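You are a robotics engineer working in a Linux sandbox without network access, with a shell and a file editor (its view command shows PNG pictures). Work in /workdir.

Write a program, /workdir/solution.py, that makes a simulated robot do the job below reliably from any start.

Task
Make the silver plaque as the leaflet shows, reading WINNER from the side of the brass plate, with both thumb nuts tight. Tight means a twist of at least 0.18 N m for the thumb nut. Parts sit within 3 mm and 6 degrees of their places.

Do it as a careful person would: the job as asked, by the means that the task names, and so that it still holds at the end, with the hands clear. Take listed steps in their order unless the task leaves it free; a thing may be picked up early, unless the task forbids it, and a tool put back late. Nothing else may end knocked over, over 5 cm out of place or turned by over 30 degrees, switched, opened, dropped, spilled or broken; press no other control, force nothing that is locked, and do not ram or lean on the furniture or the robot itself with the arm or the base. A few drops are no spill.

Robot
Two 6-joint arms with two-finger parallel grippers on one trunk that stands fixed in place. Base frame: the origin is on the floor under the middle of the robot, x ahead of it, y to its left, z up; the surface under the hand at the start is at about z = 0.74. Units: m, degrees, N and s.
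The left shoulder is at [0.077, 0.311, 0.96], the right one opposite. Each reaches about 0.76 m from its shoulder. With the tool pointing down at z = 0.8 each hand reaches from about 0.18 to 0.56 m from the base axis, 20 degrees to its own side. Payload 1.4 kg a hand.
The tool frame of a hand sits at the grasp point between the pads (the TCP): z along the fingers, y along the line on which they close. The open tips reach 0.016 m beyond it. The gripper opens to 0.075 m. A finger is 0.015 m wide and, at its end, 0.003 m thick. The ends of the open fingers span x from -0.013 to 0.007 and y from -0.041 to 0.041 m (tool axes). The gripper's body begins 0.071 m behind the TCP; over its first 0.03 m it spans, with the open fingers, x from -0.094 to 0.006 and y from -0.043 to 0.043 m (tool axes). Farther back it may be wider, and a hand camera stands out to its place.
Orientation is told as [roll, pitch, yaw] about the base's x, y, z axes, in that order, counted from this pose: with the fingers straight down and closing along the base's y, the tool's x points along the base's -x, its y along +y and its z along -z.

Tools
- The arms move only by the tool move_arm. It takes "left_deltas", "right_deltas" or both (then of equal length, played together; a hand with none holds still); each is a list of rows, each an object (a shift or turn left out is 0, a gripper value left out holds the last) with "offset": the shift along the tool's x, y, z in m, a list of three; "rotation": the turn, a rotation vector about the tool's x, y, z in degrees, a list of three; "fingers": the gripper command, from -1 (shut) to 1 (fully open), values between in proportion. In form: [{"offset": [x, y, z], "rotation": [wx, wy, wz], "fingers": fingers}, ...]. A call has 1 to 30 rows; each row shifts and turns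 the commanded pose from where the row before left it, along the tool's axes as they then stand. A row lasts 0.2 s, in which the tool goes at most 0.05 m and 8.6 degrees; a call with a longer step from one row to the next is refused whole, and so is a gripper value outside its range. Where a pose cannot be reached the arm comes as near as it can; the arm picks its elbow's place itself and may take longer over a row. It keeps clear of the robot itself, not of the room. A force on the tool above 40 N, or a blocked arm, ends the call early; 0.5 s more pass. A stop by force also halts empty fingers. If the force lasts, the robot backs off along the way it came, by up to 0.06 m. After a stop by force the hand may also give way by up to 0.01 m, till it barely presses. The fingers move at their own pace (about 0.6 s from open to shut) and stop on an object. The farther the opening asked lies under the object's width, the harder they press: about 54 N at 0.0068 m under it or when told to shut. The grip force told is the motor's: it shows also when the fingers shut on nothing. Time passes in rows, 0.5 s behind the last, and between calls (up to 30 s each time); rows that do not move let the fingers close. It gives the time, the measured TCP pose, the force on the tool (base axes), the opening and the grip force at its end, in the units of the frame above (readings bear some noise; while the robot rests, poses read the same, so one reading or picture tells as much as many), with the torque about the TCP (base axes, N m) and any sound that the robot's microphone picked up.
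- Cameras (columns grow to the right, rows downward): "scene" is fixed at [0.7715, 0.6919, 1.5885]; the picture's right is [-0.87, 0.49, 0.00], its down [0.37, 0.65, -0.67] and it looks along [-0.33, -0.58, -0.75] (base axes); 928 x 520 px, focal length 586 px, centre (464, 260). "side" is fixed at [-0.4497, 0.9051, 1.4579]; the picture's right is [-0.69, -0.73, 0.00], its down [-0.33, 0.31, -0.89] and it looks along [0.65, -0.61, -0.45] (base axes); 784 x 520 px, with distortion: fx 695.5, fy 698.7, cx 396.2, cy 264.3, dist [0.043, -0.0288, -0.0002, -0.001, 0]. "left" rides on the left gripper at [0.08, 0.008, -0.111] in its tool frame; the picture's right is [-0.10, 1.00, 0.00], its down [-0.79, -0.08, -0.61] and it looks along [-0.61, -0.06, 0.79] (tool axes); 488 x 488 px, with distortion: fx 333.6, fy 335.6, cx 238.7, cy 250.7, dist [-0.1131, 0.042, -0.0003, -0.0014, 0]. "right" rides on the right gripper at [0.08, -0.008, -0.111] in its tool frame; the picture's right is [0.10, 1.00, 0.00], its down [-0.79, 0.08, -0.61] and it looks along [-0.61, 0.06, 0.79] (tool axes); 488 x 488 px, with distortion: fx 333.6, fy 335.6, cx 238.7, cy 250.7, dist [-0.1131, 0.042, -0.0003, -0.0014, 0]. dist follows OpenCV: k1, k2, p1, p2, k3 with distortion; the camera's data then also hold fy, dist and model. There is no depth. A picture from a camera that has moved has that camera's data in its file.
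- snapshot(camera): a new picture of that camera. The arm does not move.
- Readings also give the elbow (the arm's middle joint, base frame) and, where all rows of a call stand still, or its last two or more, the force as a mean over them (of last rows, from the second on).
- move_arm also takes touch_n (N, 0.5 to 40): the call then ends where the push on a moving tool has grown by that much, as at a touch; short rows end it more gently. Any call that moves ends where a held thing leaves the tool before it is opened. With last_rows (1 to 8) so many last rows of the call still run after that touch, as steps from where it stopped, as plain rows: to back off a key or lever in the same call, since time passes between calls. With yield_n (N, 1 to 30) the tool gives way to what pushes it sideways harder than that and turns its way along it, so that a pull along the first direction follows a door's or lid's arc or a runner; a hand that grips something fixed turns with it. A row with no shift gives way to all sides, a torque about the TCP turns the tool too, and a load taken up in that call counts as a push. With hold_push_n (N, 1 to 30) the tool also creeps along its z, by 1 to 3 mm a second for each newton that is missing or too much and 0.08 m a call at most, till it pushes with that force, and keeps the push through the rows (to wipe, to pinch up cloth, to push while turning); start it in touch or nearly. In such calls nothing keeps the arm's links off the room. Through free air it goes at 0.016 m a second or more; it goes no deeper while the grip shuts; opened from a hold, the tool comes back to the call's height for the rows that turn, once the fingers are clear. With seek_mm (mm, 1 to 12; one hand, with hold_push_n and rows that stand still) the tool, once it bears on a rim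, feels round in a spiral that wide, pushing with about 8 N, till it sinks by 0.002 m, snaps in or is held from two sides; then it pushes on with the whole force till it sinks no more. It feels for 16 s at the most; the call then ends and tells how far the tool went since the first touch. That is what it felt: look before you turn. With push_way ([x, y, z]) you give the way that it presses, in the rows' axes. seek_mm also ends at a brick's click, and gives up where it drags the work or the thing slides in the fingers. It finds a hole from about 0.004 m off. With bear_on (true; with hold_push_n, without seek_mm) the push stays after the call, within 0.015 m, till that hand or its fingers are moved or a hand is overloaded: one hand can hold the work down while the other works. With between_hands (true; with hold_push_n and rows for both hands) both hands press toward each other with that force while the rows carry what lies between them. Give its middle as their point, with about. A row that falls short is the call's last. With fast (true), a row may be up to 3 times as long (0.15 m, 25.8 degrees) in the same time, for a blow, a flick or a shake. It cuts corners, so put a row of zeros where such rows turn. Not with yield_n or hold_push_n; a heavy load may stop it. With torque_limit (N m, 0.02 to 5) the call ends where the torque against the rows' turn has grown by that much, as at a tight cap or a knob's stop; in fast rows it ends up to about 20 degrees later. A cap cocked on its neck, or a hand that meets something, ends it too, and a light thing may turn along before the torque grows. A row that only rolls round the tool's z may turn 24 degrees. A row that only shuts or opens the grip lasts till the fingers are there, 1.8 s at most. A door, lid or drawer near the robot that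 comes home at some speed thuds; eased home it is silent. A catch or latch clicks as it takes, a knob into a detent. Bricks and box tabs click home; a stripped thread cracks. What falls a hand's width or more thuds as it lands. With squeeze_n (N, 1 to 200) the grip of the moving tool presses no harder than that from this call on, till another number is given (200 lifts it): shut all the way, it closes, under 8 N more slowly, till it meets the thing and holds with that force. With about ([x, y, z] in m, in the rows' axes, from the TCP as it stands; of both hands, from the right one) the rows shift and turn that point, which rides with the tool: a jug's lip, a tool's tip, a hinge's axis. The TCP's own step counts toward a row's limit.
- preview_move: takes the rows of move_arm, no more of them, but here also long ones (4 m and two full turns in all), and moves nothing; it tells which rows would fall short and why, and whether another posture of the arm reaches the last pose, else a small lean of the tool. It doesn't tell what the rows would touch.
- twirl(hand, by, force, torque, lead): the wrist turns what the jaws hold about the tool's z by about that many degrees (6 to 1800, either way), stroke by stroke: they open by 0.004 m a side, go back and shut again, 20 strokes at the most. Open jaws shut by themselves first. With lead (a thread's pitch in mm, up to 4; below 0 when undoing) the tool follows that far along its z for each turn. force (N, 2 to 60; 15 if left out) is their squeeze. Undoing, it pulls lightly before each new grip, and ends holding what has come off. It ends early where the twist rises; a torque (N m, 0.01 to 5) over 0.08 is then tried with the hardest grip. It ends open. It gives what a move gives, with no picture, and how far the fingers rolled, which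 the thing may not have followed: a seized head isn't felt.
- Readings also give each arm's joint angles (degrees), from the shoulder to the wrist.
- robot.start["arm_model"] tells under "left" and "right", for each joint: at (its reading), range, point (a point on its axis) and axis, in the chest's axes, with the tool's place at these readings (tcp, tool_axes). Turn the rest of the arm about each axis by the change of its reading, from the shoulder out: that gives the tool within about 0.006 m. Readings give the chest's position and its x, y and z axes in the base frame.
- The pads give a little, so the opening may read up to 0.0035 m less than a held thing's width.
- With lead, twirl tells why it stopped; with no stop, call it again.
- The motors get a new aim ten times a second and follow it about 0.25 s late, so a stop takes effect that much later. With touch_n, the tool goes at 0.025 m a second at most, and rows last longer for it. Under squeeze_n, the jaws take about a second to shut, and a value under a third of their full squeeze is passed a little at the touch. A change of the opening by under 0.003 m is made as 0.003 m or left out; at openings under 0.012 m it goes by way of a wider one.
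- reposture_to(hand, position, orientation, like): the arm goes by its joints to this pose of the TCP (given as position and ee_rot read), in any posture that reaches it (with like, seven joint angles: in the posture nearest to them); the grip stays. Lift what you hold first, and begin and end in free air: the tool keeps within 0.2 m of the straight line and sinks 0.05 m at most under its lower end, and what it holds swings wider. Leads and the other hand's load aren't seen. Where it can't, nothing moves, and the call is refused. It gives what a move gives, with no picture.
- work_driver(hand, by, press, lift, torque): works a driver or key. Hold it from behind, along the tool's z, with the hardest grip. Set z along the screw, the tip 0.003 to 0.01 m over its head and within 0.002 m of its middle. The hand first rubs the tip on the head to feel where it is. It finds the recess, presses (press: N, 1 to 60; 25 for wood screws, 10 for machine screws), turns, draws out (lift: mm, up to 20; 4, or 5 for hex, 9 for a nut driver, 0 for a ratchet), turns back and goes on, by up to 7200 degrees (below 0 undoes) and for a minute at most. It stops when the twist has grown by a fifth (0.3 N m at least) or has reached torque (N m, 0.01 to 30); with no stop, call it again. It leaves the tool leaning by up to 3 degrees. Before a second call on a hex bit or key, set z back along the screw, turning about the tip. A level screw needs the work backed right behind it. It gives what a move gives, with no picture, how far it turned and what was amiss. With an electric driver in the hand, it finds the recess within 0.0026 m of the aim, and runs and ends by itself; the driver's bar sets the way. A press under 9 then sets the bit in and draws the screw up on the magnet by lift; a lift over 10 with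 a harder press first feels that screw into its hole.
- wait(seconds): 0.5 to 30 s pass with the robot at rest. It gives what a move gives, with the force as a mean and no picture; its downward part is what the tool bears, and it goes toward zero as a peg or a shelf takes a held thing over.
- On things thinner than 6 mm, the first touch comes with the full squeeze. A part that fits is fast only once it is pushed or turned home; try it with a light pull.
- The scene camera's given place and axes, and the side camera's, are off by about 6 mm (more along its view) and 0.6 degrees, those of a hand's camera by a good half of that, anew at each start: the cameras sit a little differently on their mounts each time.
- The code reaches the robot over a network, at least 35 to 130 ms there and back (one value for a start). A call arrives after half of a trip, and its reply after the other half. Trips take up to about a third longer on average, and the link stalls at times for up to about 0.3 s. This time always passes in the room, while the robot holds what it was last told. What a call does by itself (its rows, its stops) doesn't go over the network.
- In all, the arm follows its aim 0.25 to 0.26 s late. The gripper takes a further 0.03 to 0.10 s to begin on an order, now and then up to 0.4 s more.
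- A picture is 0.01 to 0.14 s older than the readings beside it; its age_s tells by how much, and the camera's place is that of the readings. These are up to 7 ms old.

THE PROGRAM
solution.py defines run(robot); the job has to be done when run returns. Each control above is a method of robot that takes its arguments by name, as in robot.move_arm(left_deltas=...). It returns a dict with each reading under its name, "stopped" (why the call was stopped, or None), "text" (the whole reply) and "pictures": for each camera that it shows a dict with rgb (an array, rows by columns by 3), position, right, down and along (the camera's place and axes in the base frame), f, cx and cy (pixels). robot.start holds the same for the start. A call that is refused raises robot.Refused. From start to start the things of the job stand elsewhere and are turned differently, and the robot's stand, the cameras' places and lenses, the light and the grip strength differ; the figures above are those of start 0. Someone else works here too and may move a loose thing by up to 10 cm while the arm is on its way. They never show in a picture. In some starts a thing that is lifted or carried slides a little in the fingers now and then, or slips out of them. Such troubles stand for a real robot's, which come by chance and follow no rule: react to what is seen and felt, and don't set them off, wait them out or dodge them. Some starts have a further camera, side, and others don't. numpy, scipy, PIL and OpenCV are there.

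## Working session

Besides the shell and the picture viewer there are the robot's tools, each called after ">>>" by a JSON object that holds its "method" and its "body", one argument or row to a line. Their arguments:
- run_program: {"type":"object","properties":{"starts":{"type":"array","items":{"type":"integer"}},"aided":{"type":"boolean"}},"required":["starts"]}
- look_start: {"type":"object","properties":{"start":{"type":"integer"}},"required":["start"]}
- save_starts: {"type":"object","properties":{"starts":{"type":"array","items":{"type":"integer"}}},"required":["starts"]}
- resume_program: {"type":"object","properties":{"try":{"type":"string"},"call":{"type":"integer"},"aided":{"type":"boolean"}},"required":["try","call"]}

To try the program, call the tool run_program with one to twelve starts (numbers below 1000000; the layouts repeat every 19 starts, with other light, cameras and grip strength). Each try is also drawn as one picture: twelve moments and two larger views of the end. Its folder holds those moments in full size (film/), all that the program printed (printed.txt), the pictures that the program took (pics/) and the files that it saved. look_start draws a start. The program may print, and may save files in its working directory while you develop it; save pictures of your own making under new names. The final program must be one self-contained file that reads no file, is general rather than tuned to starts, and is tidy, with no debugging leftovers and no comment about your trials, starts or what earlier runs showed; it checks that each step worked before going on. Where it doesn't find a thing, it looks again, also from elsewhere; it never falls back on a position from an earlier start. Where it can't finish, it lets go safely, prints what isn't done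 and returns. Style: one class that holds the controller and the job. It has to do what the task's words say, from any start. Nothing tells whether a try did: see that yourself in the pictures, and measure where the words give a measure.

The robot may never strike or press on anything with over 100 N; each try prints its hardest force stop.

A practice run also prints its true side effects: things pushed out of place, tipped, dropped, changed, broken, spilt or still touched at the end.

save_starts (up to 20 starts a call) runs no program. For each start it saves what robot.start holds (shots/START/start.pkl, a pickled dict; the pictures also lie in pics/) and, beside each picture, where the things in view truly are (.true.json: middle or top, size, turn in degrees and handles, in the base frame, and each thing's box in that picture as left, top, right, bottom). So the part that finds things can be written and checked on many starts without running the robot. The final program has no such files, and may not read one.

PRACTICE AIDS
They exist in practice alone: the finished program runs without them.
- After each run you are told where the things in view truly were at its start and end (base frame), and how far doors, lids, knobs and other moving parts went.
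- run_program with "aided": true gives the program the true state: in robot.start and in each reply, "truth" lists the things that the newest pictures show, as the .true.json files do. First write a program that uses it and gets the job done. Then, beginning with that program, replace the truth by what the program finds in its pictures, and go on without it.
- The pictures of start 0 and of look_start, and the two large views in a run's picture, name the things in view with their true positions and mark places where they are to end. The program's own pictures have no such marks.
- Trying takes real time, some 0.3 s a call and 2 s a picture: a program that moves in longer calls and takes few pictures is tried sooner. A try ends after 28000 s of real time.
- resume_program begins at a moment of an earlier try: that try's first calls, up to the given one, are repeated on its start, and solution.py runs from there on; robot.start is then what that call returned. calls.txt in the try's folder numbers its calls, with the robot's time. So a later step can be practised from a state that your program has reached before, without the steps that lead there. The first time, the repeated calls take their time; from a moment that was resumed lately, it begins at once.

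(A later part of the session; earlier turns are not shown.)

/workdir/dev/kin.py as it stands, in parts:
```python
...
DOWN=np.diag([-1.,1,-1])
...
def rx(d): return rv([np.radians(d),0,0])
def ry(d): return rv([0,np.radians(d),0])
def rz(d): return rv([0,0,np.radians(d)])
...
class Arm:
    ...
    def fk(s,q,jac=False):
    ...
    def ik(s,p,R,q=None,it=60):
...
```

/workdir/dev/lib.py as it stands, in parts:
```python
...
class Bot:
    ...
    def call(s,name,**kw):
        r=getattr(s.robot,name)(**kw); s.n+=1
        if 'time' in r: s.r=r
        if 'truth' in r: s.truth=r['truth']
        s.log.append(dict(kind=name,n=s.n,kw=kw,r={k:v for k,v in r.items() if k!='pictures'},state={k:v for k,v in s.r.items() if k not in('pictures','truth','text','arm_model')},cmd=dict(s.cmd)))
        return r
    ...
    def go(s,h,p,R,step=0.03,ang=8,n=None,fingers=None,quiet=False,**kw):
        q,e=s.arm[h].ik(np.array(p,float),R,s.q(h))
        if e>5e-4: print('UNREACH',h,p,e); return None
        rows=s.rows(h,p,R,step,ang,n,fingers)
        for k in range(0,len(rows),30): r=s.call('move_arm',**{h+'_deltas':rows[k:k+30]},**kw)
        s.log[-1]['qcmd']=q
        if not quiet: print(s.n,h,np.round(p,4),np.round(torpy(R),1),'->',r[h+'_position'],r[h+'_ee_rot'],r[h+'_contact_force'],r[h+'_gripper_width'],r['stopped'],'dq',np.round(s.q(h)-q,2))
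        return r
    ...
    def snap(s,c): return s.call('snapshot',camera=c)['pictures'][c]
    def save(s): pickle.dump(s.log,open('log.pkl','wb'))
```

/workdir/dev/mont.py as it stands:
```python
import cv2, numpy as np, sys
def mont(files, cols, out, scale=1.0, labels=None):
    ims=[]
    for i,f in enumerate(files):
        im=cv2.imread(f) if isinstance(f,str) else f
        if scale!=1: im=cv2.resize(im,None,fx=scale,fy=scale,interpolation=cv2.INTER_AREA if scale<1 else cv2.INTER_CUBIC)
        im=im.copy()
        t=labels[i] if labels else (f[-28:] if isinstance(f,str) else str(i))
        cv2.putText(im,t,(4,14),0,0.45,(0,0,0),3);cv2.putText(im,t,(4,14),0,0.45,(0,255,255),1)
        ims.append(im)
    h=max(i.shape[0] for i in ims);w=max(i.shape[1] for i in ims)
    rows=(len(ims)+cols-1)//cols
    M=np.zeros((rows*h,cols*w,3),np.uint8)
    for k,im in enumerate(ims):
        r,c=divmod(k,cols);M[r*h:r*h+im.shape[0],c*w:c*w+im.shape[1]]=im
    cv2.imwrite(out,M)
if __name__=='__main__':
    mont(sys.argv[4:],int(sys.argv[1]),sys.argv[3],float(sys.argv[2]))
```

View /workdir/tmp/a.png

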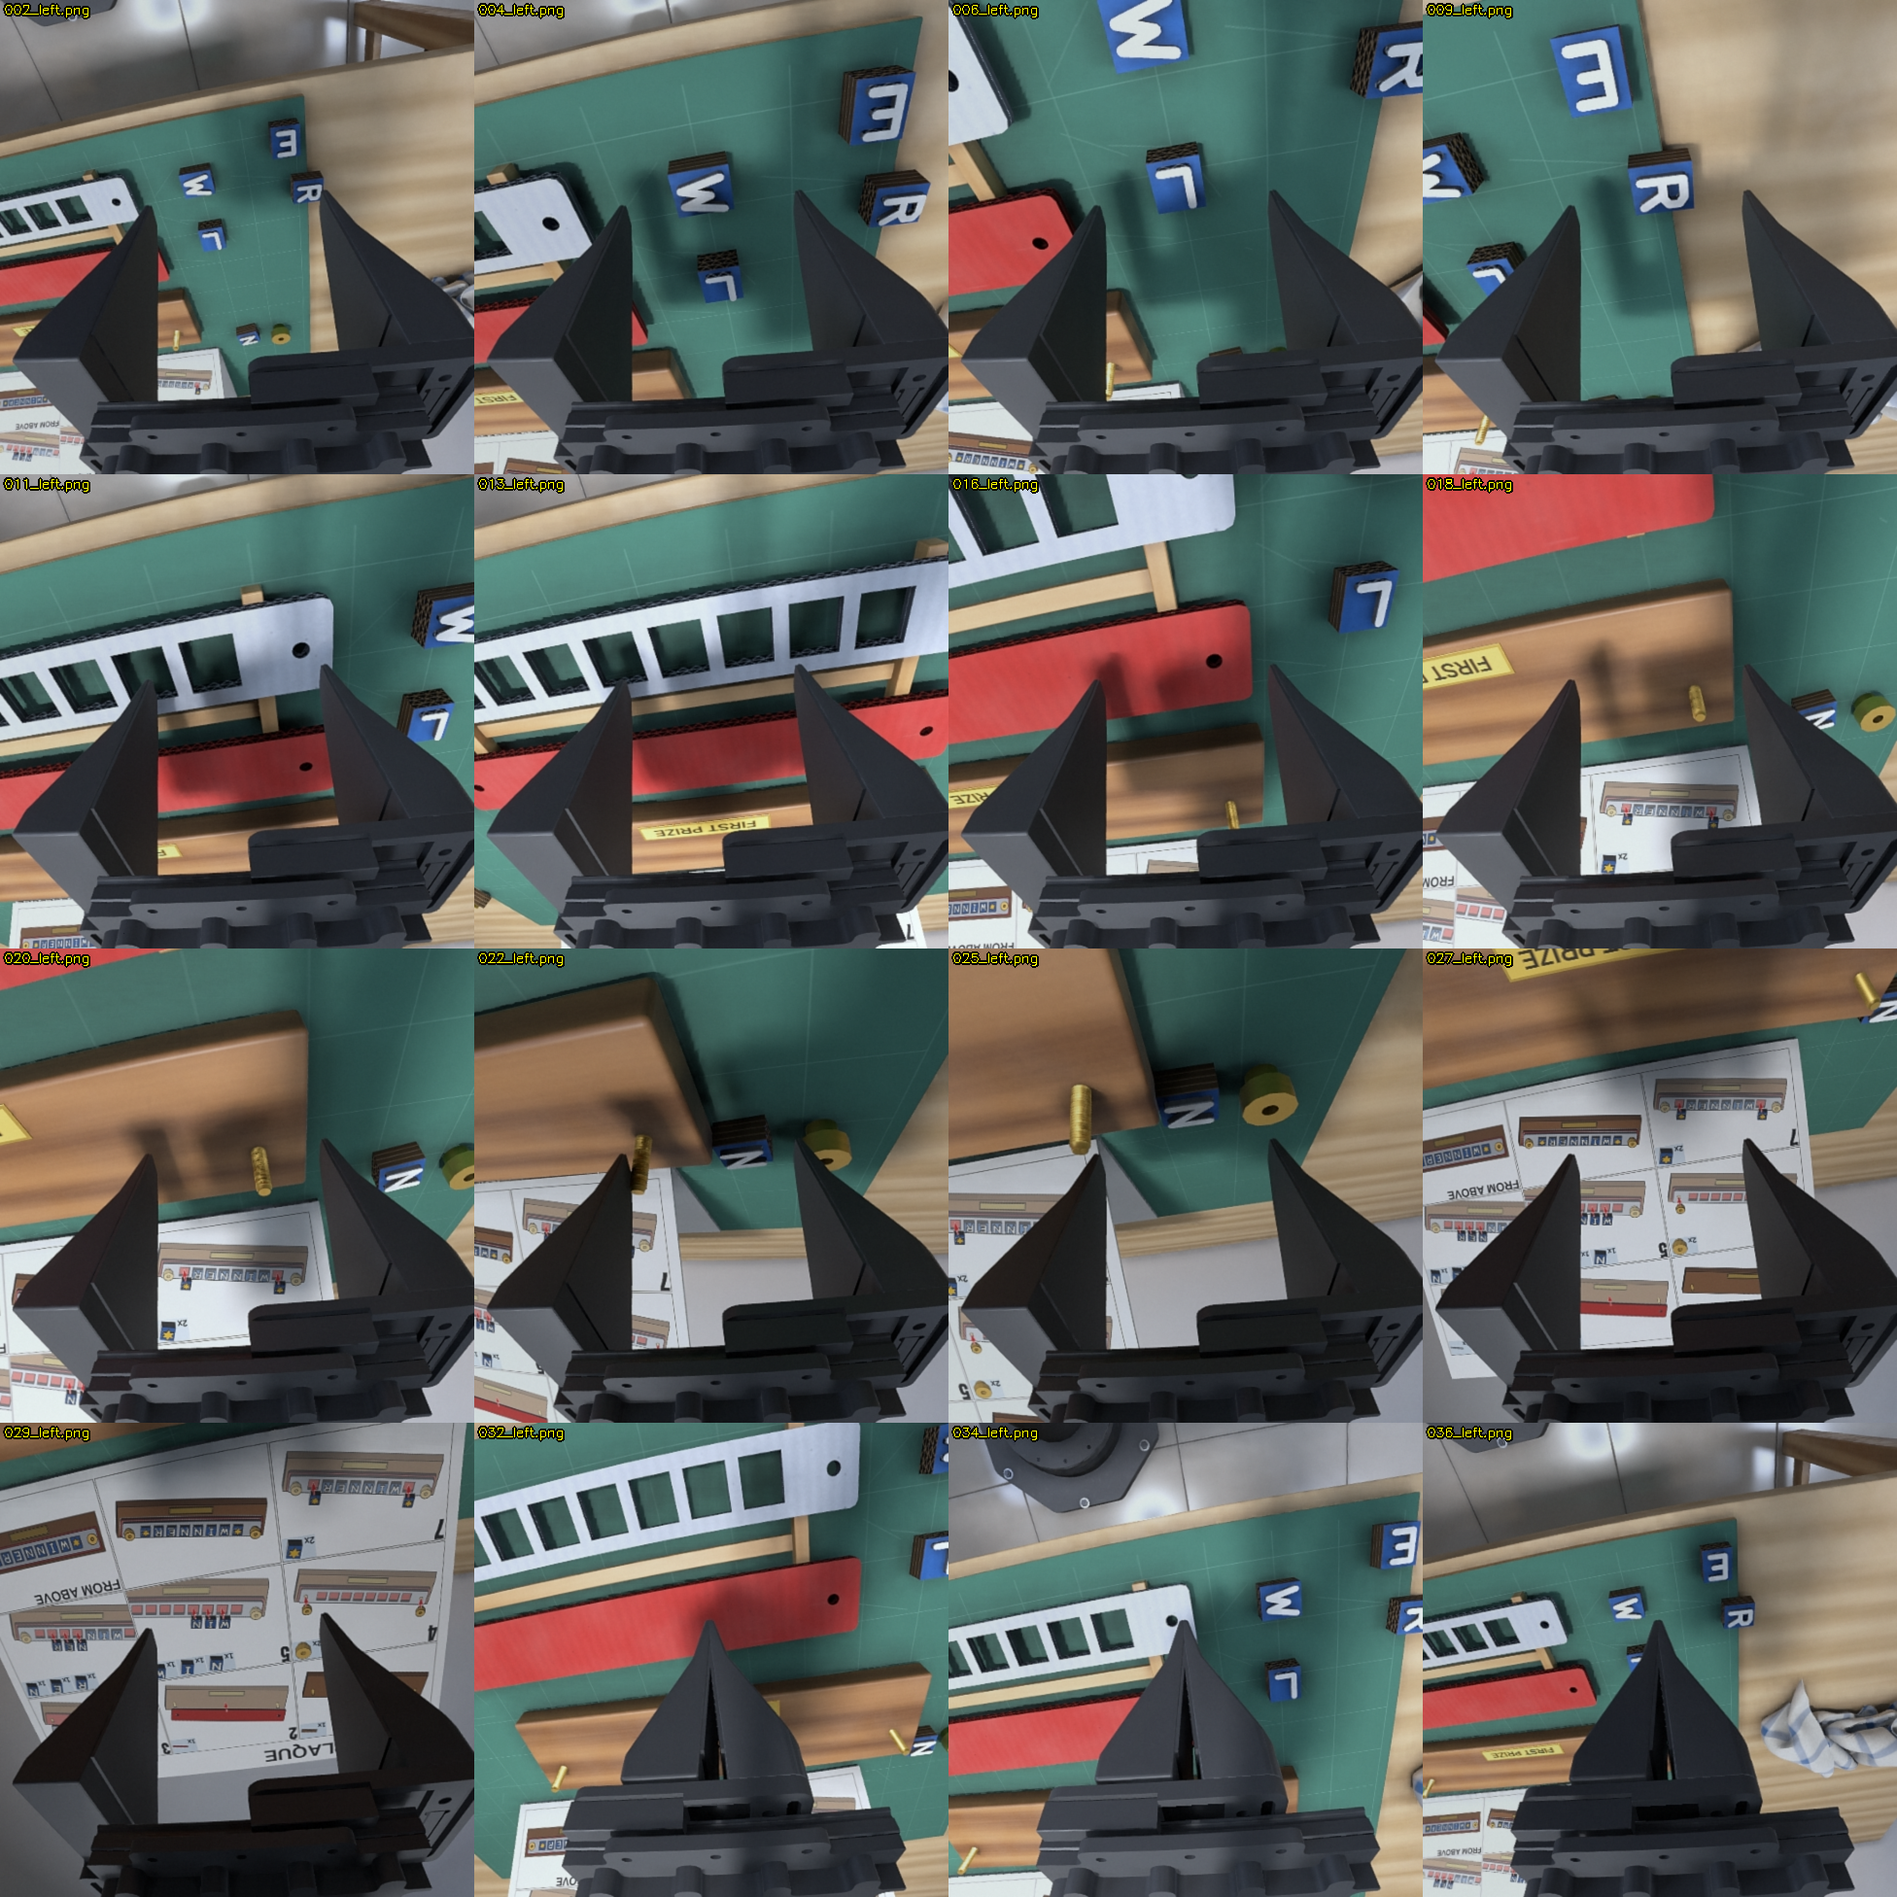

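View /workdir/tmp/b.png

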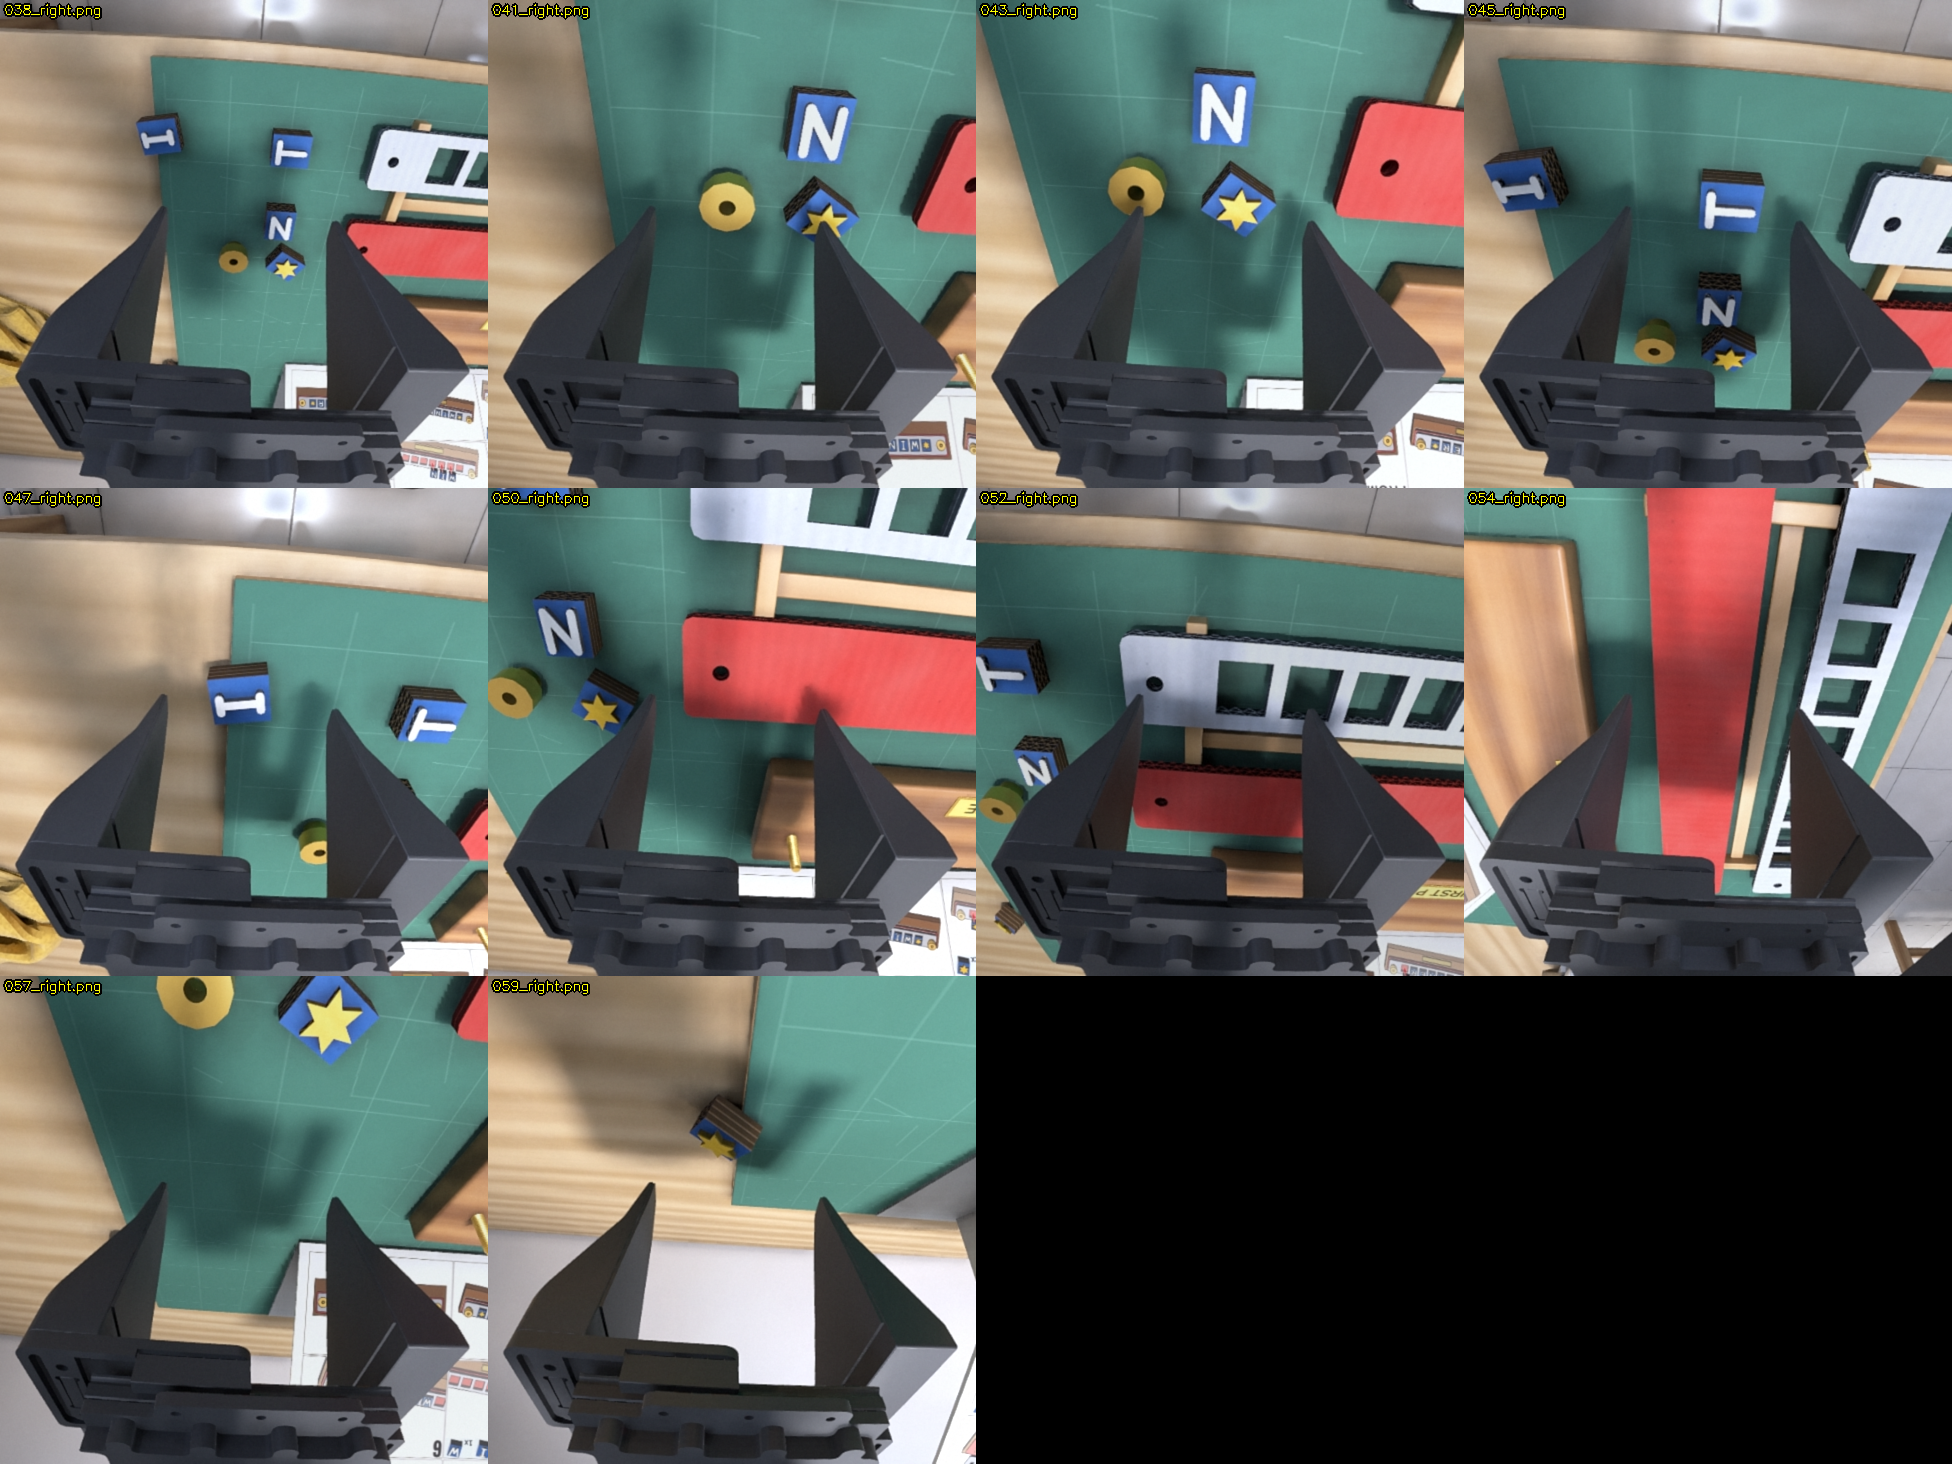

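```bash
cd /workdir; python3 - <<'E'
import cv2,numpy as np,sys
sys.path.insert(0,'dev')
from mont import mont
P='runs/003_start0/pics/'
def c(f,x,y,w,s): return cv2.resize(cv2.imread(P+f)[y:y+w,x:x+w],None,fx=s,fy=s,interpolation=cv2.INTER_CUBIC)
mont([c('060_scene.png',320,180,300,1.6),c('025_left.png',90,100,120,4),c('025_left.png',260,100,120,4),c('016_left.png',210,120,120,4),c('011_left.png',170,100,180,480/180),c('043_right.png',190,50,120,4),c('043_right.png',190,140,120,4),c('057_right.png',130,0,120,4),c('032_left.png',180,180,120,4)],3,'tmp/a.png')
import pickle
L=pickle.load(open('runs/003_start0/log.pkl','rb'))
for l in L:
    for t in l['r'].get('truth',[]):
        if 'base' in t['name'] or 'board' in t['name'] or 'leaf' in t['name']: print(l.get('n'),l['kind'],t)
E
```

```text
None start {'name': 'plaque base', 'centre': [0.572, 0.065, 0.775], 'size': [0.39, 0.1, 0.052], 'yaw': -90.0, 'tilt': 0, 'foot_top_z': [0.749, 0.801]}
1 move_arm {'name': 'plaque base', 'centre': [0.572, 0.065, 0.775], 'size': [0.39, 0.1, 0.052], 'yaw': -90.0, 'tilt': 0, 'foot_top_z': [0.749, 0.801]}
2 snapshot {'name': 'plaque base', 'centre': [0.572, 0.065, 0.775], 'size': [0.39, 0.1, 0.052], 'yaw': -90.0, 'tilt': 0, 'foot_top_z': [0.749, 0.801]}
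3 move_arm {'name': 'plaque base', 'centre': [0.572, 0.065, 0.775], 'size': [0.39, 0.1, 0.052], 'yaw': -90.0, 'tilt': 0, 'foot_top_z': [0.749, 0.801]}
4 snapshot {'name': 'plaque base', 'centre': [0.572, 0.065, 0.775], 'size': [0.39, 0.1, 0.052], 'yaw': -90.0, 'tilt': 0, 'foot_top_z': [0.749, 0.801]}
5 move_arm {'name': 'plaque base', 'centre': [0.572, 0.065, 0.775], 'size': [0.39, 0.1, 0.052], 'yaw': -90.0, 'tilt': 0, 'foot_top_z': [0.749, 0.801]}
6 snapshot {'name': 'plaque base', 'centre': [0.572, 0.065, 0.775], 'size': [0.39, 0.1, 0.052], 'yaw': -90.0, 'tilt': 0, 'foot_top_z': [0.749, 0.801]}
9 move_arm {'name': 'plaque base', 'centre': [0.572, 0.065, 0.775], 'size': [0.39, 0.1, 0.052], 'yaw': -90.0, 'tilt': 0, 'foot_top_z': [0.749, 0.801]}
10 snapshot {'name': 'plaque base', 'centre': [0.572, 0.065, 0.775], 'size': [0.39, 0.1, 0.052], 'yaw': -90.0, 'tilt': 0, 'foot_top_z': [0.749, 0.801]}
11 move_arm {'name': 'plaque base', 'centre': [0.572, 0.065, 0.775], 'size': [0.39, 0.1, 0.052], 'yaw': -90.0, 'tilt': 0, 'foot_top_z': [0.749, 0.801]}
11 move_arm {'name': 'plaque project board', 'centre': [0.59, 0.065, 0.744], 'size': [0.72, 0.56, 0.009], 'yaw': -90.0, 'tilt': 0, 'foot_top_z': [0.74, 0.749]}
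12 snapshot {'name': 'plaque base', 'centre': [0.572, 0.065, 0.775], 'size': [0.39, 0.1, 0.052], 'yaw': -90.0, 'tilt': 0, 'foot_top_z': [0.749, 0.801]}
12 snapshot {'name': 'plaque project board', 'centre': [0.59, 0.065, 0.744], 'size': [0.72, 0.56, 0.009], 'yaw': -90.0, 'tilt': 0, 'foot_top_z': [0.74, 0.749]}
13 move_arm {'name': 'plaque base', 'centre': [0.572, 0.065, 0.775], 'size': [0.39, 0.1, 0.052], 'yaw': -90.0, 'tilt': 0, 'foot_top_z': [0.749, 0.801]}
13 move_arm {'name': 'plaque project board', 'centre': [0.59, 0.065, 0.744], 'size': [0.72, 0.56, 0.009], 'yaw': -90.0, 'tilt': 0, 'foot_top_z': [0.74, 0.749]}
14 snapshot {'name': 'plaque base', 'centre': [0.572, 0.065, 0.775], 'size': [0.39, 0.1, 0.052], 'yaw': -90.0, 'tilt': 0, 'foot_top_z': [0.749, 0.801]}
14 snapshot {'name': 'plaque project board', 'centre': [0.59, 0.065, 0.744], 'size': [0.72, 0.56, 0.009], 'yaw': -90.0, 'tilt': 0, 'foot_top_z': [0.74, 0.749]}
15 move_arm {'name': 'plaque base', 'centre': [0.572, 0.065, 0.775], 'size': [0.39, 0.1, 0.052], 'yaw': -90.0, 'tilt': 0, 'foot_top_z': [0.749, 0.801]}
15 move_arm {'name': 'plaque project board', 'centre': [0.59, 0.065, 0.744], 'size': [0.72, 0.56, 0.009], 'yaw': -90.0, 'tilt': 0, 'foot_top_z': [0.74, 0.749]}
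16 snapshot {'name': 'plaque base', 'centre': [0.572, 0.065, 0.775], 'size': [0.39, 0.1, 0.052], 'yaw': -90.0, 'tilt': 0, 'foot_top_z': [0.749, 0.801]}
16 snapshot {'name': 'plaque project board', 'centre': [0.59, 0.065, 0.744], 'size': [0.72, 0.56, 0.009], 'yaw': -90.0, 'tilt': 0, 'foot_top_z': [0.74, 0.749]}
17 move_arm {'name': 'plaque base', 'centre': [0.572, 0.065, 0.775], 'size': [0.39, 0.1, 0.052], 'yaw': -90.0, 'tilt': 0, 'foot_top_z': [0.749, 0.801]}
17 move_arm {'name': 'plaque project board', 'centre': [0.59, 0.065, 0.744], 'size': [0.72, 0.56, 0.009], 'yaw': -90.0, 'tilt': 0, 'foot_top_z': [0.74, 0.749]}
18 snapshot {'name': 'plaque base', 'centre': [0.572, 0.065, 0.775], 'size': [0.39, 0.1, 0.052], 'yaw': -90.0, 'tilt': 0, 'foot_top_z': [0.749, 0.801]}
18 snapshot {'name': 'plaque project board', 'centre': [0.59, 0.065, 0.744], 'size': [0.72, 0.56, 0.009], 'yaw': -90.0, 'tilt': 0, 'foot_top_z': [0.74, 0.749]}
19 move_arm {'name': 'plaque base', 'centre': [0.582, 0.121, 0.775], 'size': [0.39, 0.1, 0.052], 'yaw': -91.0, 'tilt': 0, 'foot_top_z': [0.749, 0.801]}
19 move_arm {'name': 'plaque project board', 'centre': [0.59, 0.066, 0.744], 'size': [0.72, 0.56, 0.009], 'yaw': -90.0, 'tilt': 0, 'foot_top_z': [0.74, 0.749]}
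20 snapshot {'name': 'plaque base', 'centre': [0.582, 0.122, 0.775], 'size': [0.39, 0.1, 0.052], 'yaw': -91.0, 'tilt': 0, 'foot_top_z': [0.749, 0.801]}
20 snapshot {'name': 'plaque project board', 'centre': [0.59, 0.066, 0.744], 'size': [0.72, 0.56, 0.009], 'yaw': -90.0, 'tilt': 0, 'foot_top_z': [0.74, 0.749]}
21 move_arm {'name': 'plaque base', 'centre': [0.584, 0.128, 0.775], 'size': [0.39, 0.1, 0.052], 'yaw': -92.0, 'tilt': 0, 'foot_top_z': [0.749, 0.801]}
22 snapshot {'name': 'plaque base', 'centre': [0.584, 0.128, 0.775], 'size': [0.39, 0.1, 0.052], 'yaw': -92.0, 'tilt': 0, 'foot_top_z': [0.749, 0.801]}
23 move_arm {'name': 'plaque base', 'centre': [0.584, 0.128, 0.775], 'size': [0.39, 0.1, 0.052], 'yaw': -92.0, 'tilt': 0, 'foot_top_z': [0.749, 0.801]}
23 move_arm {'name': 'plaque project board', 'centre': [0.59, 0.066, 0.744], 'size': [0.72, 0.56, 0.009], 'yaw': -90.0, 'tilt': 0, 'foot_top_z': [0.74, 0.749]}
23 move_arm {'name': 'plaque leaflet', 'centre': [0.767, 0.066, 0.882], 'size': [0.42, 0.193, 0.265], 'yaw': -90.0, 'tilt': 0, 'foot_top_z': [0.749, 1.014]}
24 snapshot {'name': 'plaque base', 'centre': [0.584, 0.128, 0.775], 'size': [0.39, 0.1, 0.052], 'yaw': -92.0, 'tilt': 0, 'foot_top_z': [0.749, 0.801]}
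24 snapshot {'name': 'plaque project board', 'centre': [0.59, 0.066, 0.744], 'size': [0.72, 0.56, 0.009], 'yaw': -90.0, 'tilt': 0, 'foot_top_z': [0.74, 0.749]}
24 snapshot {'name': 'plaque leaflet', 'centre': [0.767, 0.066, 0.882], 'size': [0.42, 0.193, 0.265], 'yaw': -90.0, 'tilt': 0, 'foot_top_z': [0.749, 1.014]}
25 move_arm {'name': 'plaque base', 'centre': [0.584, 0.128, 0.775], 'size': [0.39, 0.1, 0.052], 'yaw': -92.0, 'tilt': 0, 'foot_top_z': [0.749, 0.801]}
25 move_arm {'name': 'plaque project board', 'centre': [0.59, 0.066, 0.744], 'size': [0.72, 0.56, 0.009], 'yaw': -90.0, 'tilt': 0, 'foot_top_z': [0.74, 0.749]}
25 move_arm {'name': 'plaque leaflet', 'centre': [0.767, 0.066, 0.882], 'size': [0.42, 0.193, 0.265], 'yaw': -90.0, 'tilt': 0, 'foot_top_z': [0.749, 1.014]}
26 snapshot {'name': 'plaque base', 'centre': [0.584, 0.128, 0.775], 'size': [0.39, 0.1, 0.052], 'yaw': -92.0, 'tilt': 0, 'foot_top_z': [0.749, 0.801]}
26 snapshot {'name': 'plaque project board', 'centre': [0.59, 0.066, 0.744], 'size': [0.72, 0.56, 0.009], 'yaw': -90.0, 'tilt': 0, 'foot_top_z': [0.74, 0.749]}
26 snapshot {'name': 'plaque leaflet', 'centre': [0.767, 0.066, 0.882], 'size': [0.42, 0.193, 0.265], 'yaw': -90.0, 'tilt': 0, 'foot_top_z': [0.749, 1.014]}
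27 move_arm {'name': 'plaque base', 'centre': [0.584, 0.128, 0.775], 'size': [0.39, 0.1, 0.052], 'yaw': -92.0, 'tilt': 0, 'foot_top_z': [0.749, 0.801]}
28 snapshot {'name': 'plaque base', 'centre': [0.584, 0.128, 0.775], 'size': [0.39, 0.1, 0.052], 'yaw': -92.0, 'tilt': 0, 'foot_top_z': [0.749, 0.801]}
29 move_arm {'name': 'plaque base', 'centre': [0.584, 0.128, 0.775], 'size': [0.39, 0.1, 0.052], 'yaw': -92.0, 'tilt': 0, 'foot_top_z': [0.749, 0.801]}
30 snapshot {'name': 'plaque base', 'centre': [0.584, 0.128, 0.775], 'size': [0.39, 0.1, 0.052], 'yaw': -92.0, 'tilt': 0, 'foot_top_z': [0.749, 0.801]}
31 move_arm {'name': 'plaque base', 'centre': [0.584, 0.128, 0.775], 'size': [0.39, 0.1, 0.052], 'yaw': -92.0, 'tilt': 0, 'foot_top_z': [0.749, 0.801]}
32 snapshot {'name': 'plaque base', 'centre': [0.584, 0.128, 0.775], 'size': [0.39, 0.1, 0.052], 'yaw': -92.0, 'tilt': 0, 'foot_top_z': [0.749, 0.801]}
33 move_arm {'name': 'plaque base', 'centre': [0.584, 0.128, 0.775], 'size': [0.39, 0.1, 0.052], 'yaw': -92.0, 'tilt': 0, 'foot_top_z': [0.749, 0.801]}
34 snapshot {'name': 'plaque base', 'centre': [0.584, 0.128, 0.775], 'size': [0.39, 0.1, 0.052], 'yaw': -92.0, 'tilt': 0, 'foot_top_z': [0.749, 0.801]}
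35 move_arm {'name': 'plaque project board', 'centre': [0.59, 0.066, 0.744], 'size': [0.72, 0.56, 0.009], 'yaw': -90.0, 'tilt': 0, 'foot_top_z': [0.74, 0.749]}
36 snapshot {'name': 'plaque project board', 'centre': [0.59, 0.066, 0.744], 'size': [0.72, 0.56, 0.009], 'yaw': -90.0, 'tilt': 0, 'foot_top_z': [0.74, 0.749]}
37 move_arm {'name': 'plaque project board', 'centre': [0.59, 0.066, 0.744], 'size': [0.72, 0.56, 0.009], 'yaw': -90.0, 'tilt': 0, 'foot_top_z': [0.74, 0.749]}
38 snapshot {'name': 'plaque project board', 'centre': [0.59, 0.066, 0.744], 'size': [0.72, 0.56, 0.009], 'yaw': -90.0, 'tilt': 0, 'foot_top_z': [0.74, 0.749]}
39 move_arm {'name': 'plaque project board', 'centre': [0.59, 0.066, 0.744], 'size': [0.72, 0.56, 0.009], 'yaw': -90.0, 'tilt': 0, 'foot_top_z': [0.74, 0.749]}
40 snapshot {'name': 'plaque project board', 'centre': [0.59, 0.066, 0.744], 'size': [0.72, 0.56, 0.009], 'yaw': -90.0, 'tilt': 0, 'foot_top_z': [0.74, 0.749]}
41 move_arm {'name': 'plaque base', 'centre': [0.584, 0.128, 0.775], 'size': [0.39, 0.1, 0.052], 'yaw': -92.0, 'tilt': 0, 'foot_top_z': [0.749, 0.801]}
42 snapshot {'name': 'plaque base', 'centre': [0.584, 0.128, 0.775], 'size': [0.39, 0.1, 0.052], 'yaw': -92.0, 'tilt': 0, 'foot_top_z': [0.749, 0.801]}
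43 move_arm {'name': 'plaque project board', 'centre': [0.59, 0.066, 0.744], 'size': [0.72, 0.56, 0.009], 'yaw': -90.0, 'tilt': 0, 'foot_top_z': [0.74, 0.749]}
44 snapshot {'name': 'plaque project board', 'centre': [0.59, 0.066, 0.744], 'size': [0.72, 0.56, 0.009], 'yaw': -90.0, 'tilt': 0, 'foot_top_z': [0.74, 0.749]}
45 move_arm {'name': 'plaque project board', 'centre': [0.59, 0.066, 0.744], 'size': [0.72, 0.56, 0.009], 'yaw': -90.0, 'tilt': 0, 'foot_top_z': [0.74, 0.749]}
46 snapshot {'name': 'plaque project board', 'centre': [0.59, 0.066, 0.744], 'size': [0.72, 0.56, 0.009], 'yaw': -90.0, 'tilt': 0, 'foot_top_z': [0.74, 0.749]}
47 move_arm {'name': 'plaque project board', 'centre': [0.59, 0.066, 0.744], 'size': [0.72, 0.56, 0.009], 'yaw': -90.0, 'tilt': 0, 'foot_top_z': [0.74, 0.749]}
47 move_arm {'name': 'plaque base', 'centre': [0.584, 0.128, 0.775], 'size': [0.39, 0.1, 0.052], 'yaw': -92.0, 'tilt': 0, 'foot_top_z': [0.749, 0.801]}
48 snapshot {'name': 'plaque project board', 'centre': [0.59, 0.066, 0.744], 'size': [0.72, 0.56, 0.009], 'yaw': -90.0, 'tilt': 0, 'foot_top_z': [0.74, 0.749]}
48 snapshot {'name': 'plaque base', 'centre': [0.584, 0.128, 0.775], 'size': [0.39, 0.1, 0.052], 'yaw': -92.0, 'tilt': 0, 'foot_top_z': [0.749, 0.801]}
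49 move_arm {'name': 'plaque project board', 'centre': [0.59, 0.066, 0.744], 'size': [0.72, 0.56, 0.009], 'yaw': -90.0, 'tilt': 0, 'foot_top_z': [0.74, 0.749]}
50 snapshot {'name': 'plaque project board', 'centre': [0.59, 0.066, 0.744], 'size': [0.72, 0.56, 0.009], 'yaw': -90.0, 'tilt': 0, 'foot_top_z': [0.74, 0.749]}
```

View /workdir/tmp/a.png

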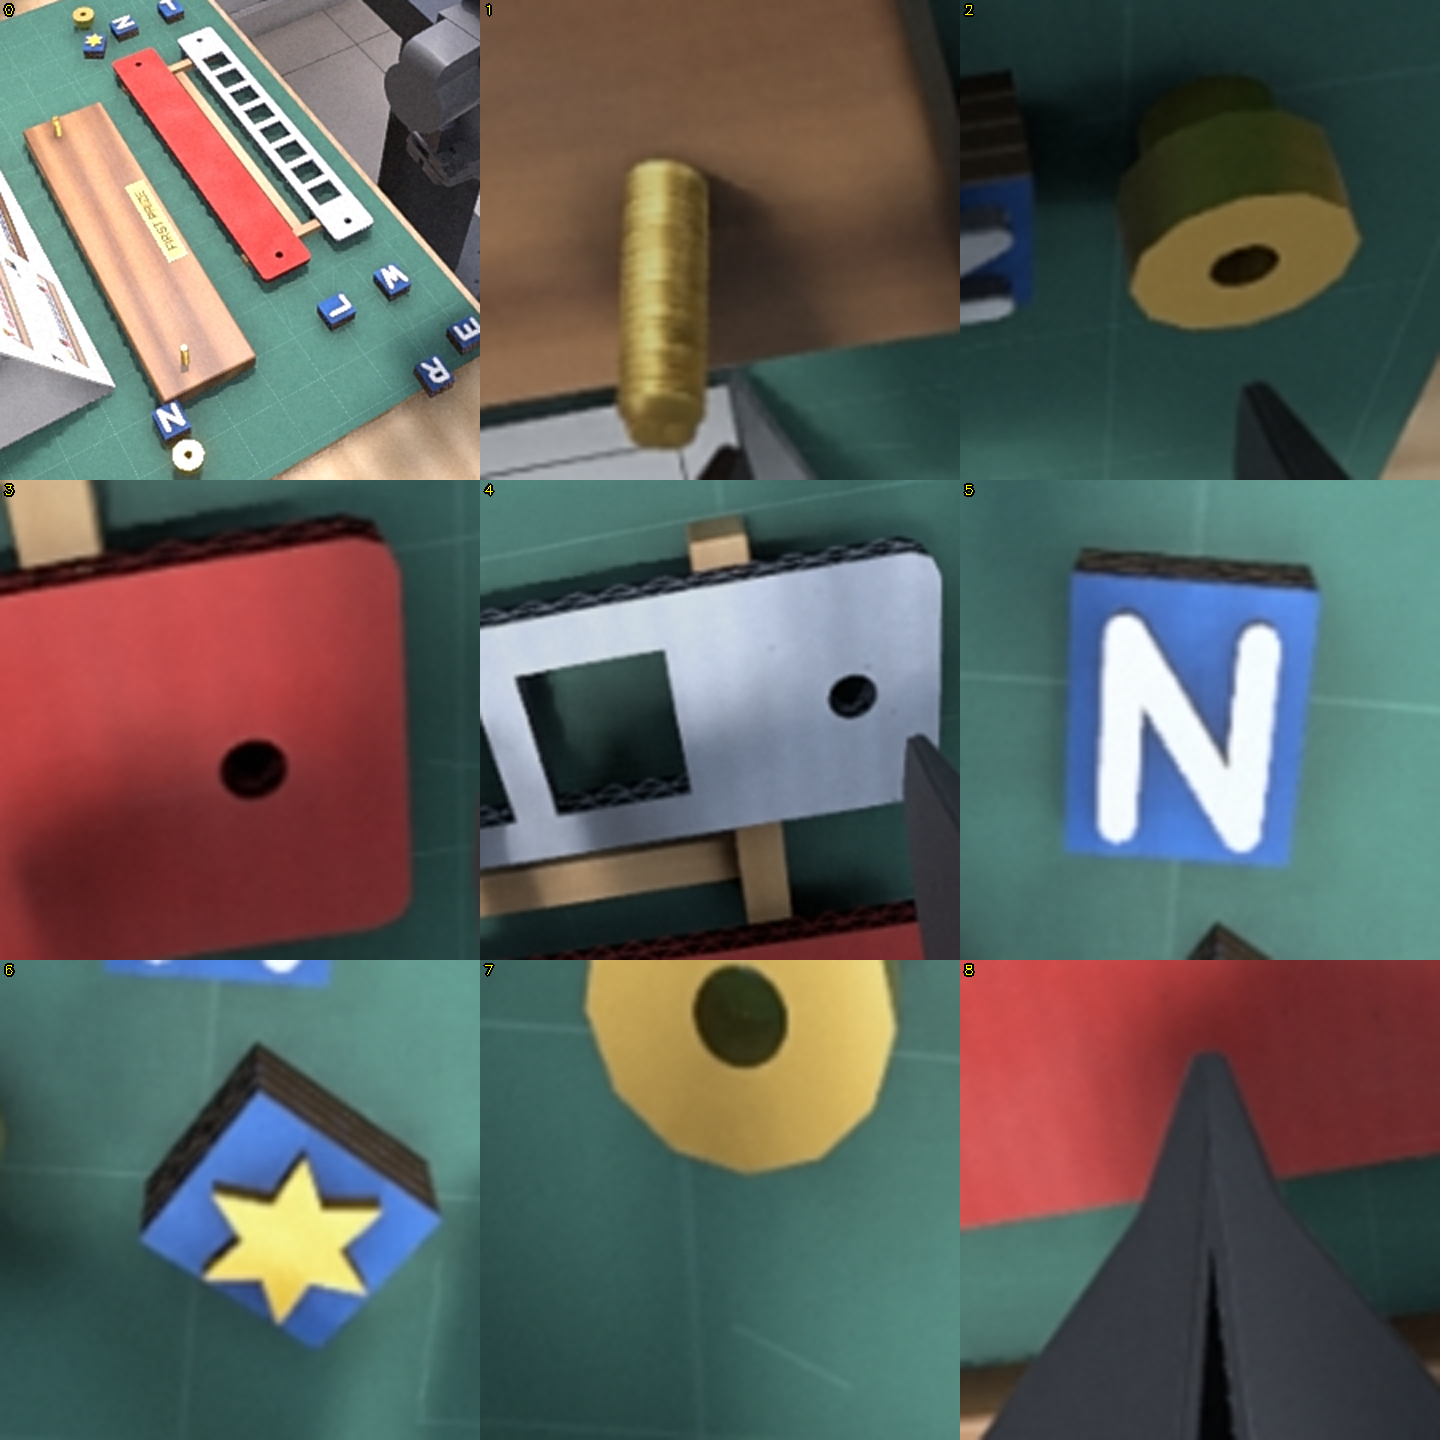

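```bash
cd /workdir; cat >> dev/lib.py <<'E'
    def goq(s,h,q1,fingers=None,**kw):
        a=s.arm[h]; q0,_=a.ik(*s.cmd[h],s.q(h)); q1=np.array(q1,float)
        n=int(np.ceil(np.abs(q1-q0).max()/6))+1
        while True:
            ps=[a.fk(q0+(q1-q0)*i/n) for i in range(n+1)]
            if max(max(np.linalg.norm(u[0]-v[0])/0.04,np.degrees(Rot.from_matrix(u[1].T@v[1]).magnitude())/8) for u,v in zip(ps,ps[1:]))<1: break
            n+=1
        rows=[]
        for p,R in ps[1:]: rows+=s.rows(h,p,R,n=1,fingers=fingers)
        for k in range(0,len(rows),30): r=s.call('move_arm',**{h+'_deltas':rows[k:k+30]},**kw)
        s.log[-1]['qcmd']=q1
        return r
    def snap2(s,c):
        p=s.snap(c); s.log[-1]['pic']=p; s.log[-1]['cam']=c; return p
    def thing(s,name): return [t for t in s.truth if name in t['name']]
E
cat > solution.py <<'E'
import sys; sys.path.insert(0,'/workdir/dev')
from lib import *
def run(robot):
    b=Bot(robot)
    c=np.array(b.thing('backing')[0]['centre']); b.log[0]['truth']=b.truth; b.log[0]['pictures']=robot.start['pictures']
    rng=np.random.default_rng(int(c[0]*1000+c[1]*3000))
    b.go('left',[0.28,0.48,0.95],rz(30)@DOWN); b.go('right',[0.28,-0.48,0.95],rz(-30)@DOWN)
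    for h,sg in (('left',1),('right',-1)):
        a=b.arm[h]; k=0
        while k<36:
            R=rz(rng.uniform(-125,125))@ry(-rng.uniform(-25,30))@rx(rng.uniform(-15,15))@DOWN
            z=rng.uniform(0.84,0.92)
            camp=R@np.array([0.08,0,-0.111]); d=R@np.array([-0.5,0,0.86])
            if d[2]>-0.45: continue
            look=c+np.array([rng.uniform(-0.08,0.03),rng.uniform(-0.17,0.17),0])
            p=look-d*(z+camp[2]-look[2])/-d[2]-camp
            if p[0]>c[0]+0.08 or p[0]<0.25: continue
            q,e=a.ik(p,R,b.q(h))
            if e>1e-4 or q[2]<35 or (q-a.rng[:,0]).min()<4 or (a.rng[:,1]-q).min()<4: continue
            ok=True
            for t in np.linspace(0,1,12):
                pp,RR=a.fk(b.q(h)+(q-b.q(h))*t)
                for o in ([0,0,0.016],[-0.094,0.043,-0.071],[-0.094,-0.043,-0.071],[0,0.04,0.016],[0,-0.04,0.016]):
                    w=pp+RR@np.array(o)
                    if w[2]<0.82 or w[0]>c[0]+0.2: ok=False
            if not ok: continue
            r=b.goq(h,q,fingers=[1,1,0,-1][(k//3)%4]); 
            if r['stopped'] or np.abs(b.q(h)-q).max()>4: print(h,k,r['stopped'],b.q(h)-q)
            b.call('wait',seconds=0.5); b.snap2(h); k+=1
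        b.goq(h,a.ik(np.array([0.28,0.48*sg,0.95]),rz(30*sg)@DOWN)[0])
    b.snap2('scene')
    b.save()
E
```

```text
(no output)
```

>>> {"method": "run_program", "body": {
  "starts": [0,5,10],
  "aided": true
}}

```text
start 0: the simulator could not run this start; take another

start 5: the simulator could not run this start; take another

start 10: the program ran to its end; ended at 333 s after 221 calls; force stops 0; side effects: none; picture: runs/004_start10/film.png
truly, at the start (base frame, m): backing strip middle [0.458, 0.165, 0.765], turned -90.0 degrees; window strip middle [0.37, 0.165, 0.765], turned -90.0 degrees; star tile middle [0.524, -0.084, 0.759], turned 73.0 degrees; letter w tile middle [0.37, 0.415, 0.759], turned 0.0 degrees; letter i tile middle [0.599, -0.116, 0.759], turned 171.0 degrees; letter n tile middle [0.396, 0.485, 0.759], turned 76.0 degrees; letter n tile middle [0.416, -0.082, 0.759], turned -78.0 degrees; letter e tile middle [0.605, 0.505, 0.759], turned 8.0 degrees; letter r tile middle [0.493, 0.398, 0.759], turned -61.0 degrees; star tile middle [0.538, -0.143, 0.759], turned -28.0 degrees; thumb nut middle [0.611, 0.403, 0.76], turned 143.0 degrees; thumb nut middle [0.399, -0.237, 0.751], turned 67.0 degrees; letter t tile middle [0.37, -0.085, 0.759], turned 180.0 degrees; strip rest middle [0.415, 0.165, 0.755], turned -90.0 degrees; letter l tile middle [0.44, 0.415, 0.759], turned -90.0 degrees; plaque base middle [0.572, 0.165, 0.775], turned -90.0 degrees
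truly, at the end (base frame, m): backing strip middle [0.458, 0.165, 0.765], turned -90.0 degrees; window strip middle [0.37, 0.165, 0.765], turned -90.0 degrees; star tile middle [0.524, -0.084, 0.759], turned 73.0 degrees; letter w tile middle [0.37, 0.415, 0.759], turned 0.0 degrees; letter i tile middle [0.599, -0.116, 0.759], turned 171.0 degrees; letter n tile middle [0.396, 0.485, 0.759], turned 76.0 degrees; letter n tile middle [0.416, -0.082, 0.759], turned -78.0 degrees; letter e tile middle [0.605, 0.505, 0.759], turned 8.0 degrees; letter r tile middle [0.493, 0.398, 0.759], turned -61.0 degrees; star tile middle [0.538, -0.143, 0.759], turned -28.0 degrees; thumb nut middle [0.611, 0.403, 0.76], turned 143.0 degrees; thumb nut middle [0.399, -0.237, 0.751], turned 67.0 degrees; letter l tile middle [0.44, 0.415, 0.759], turned -90.0 degrees; strip rest middle [0.415, 0.165, 0.755], turned -90.0 degrees; yellow t-shirt middle [0.67, -0.475, 0.762], its own corners (two of the hem, then the upper outer ends) [[0.619, -0.498, 0.743], [0.674, -0.469, 0.742], [0.702, -0.537, 0.741], [0.626, -0.36, 0.741]], the middle of its top edge [0.715, -0.44, 0.742], 22% lying open; towel middle [0.634, 0.69, 0.764], its own corners [[0.589, 0.815, 0.741], [0.69, 0.708, 0.741], [0.519, 0.608, 0.745], [0.66, 0.799, 0.767]], 16% lying open
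1 left [0.28 0.48 0.95] [ 0.  0. 30.] -> [0.2759, 0.4783, 0.9511] [0.5, 0.3, 30.2] [-2.5, -1.8, -0.6] 0.075 None dq [ 0.06 -0.64  0.67  0.27  0.5   0.16]
2 right [ 0.28 -0.48  0.95] [  0.   0. -30.] -> [0.2781, -0.4773, 0.9509] [-0.1, 0.2, -30.1] [-1.7, 1.1, -1.0] 0.075 None dq [ 0.25 -0.53  0.46  0.18  0.1   0.35]
```

```bash
cd /workdir; ls runs; du -sh runs/*; df -h . | tail -1; free -m; for d in runs/004*; do echo $d; tail -2 $d/calls.txt; done
```

```text
002_start0
003_start0
004_start0
004_start10
004_start5
6.7M	runs/002_start0
16M	runs/003_start0
20M	runs/004_start0
90M	runs/004_start10
7.8M	runs/004_start5
/dev/vda        252G  1.6G   80G   2% /
               total        used        free      shared  buff/cache   available
Mem:            3984         208        3873          13          50        3776
Swap:              0           0           0
runs/004_start0
runs/004_start10
220 332.7 s move_arm
221 332.8 s snapshot
runs/004_start5tail: cannot open 'runs/004_start0/calls.txt' for reading: No such file or directory
tail: cannot open 'runs/004_start5/calls.txt' for reading: No such file or directory
```

>>> {"method": "run_program", "body": {
  "starts": [5,2],
  "aided": true
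}}

```text
start 5: the simulator could not run this start; take another

start 2: the simulator could not run this start; take another
```

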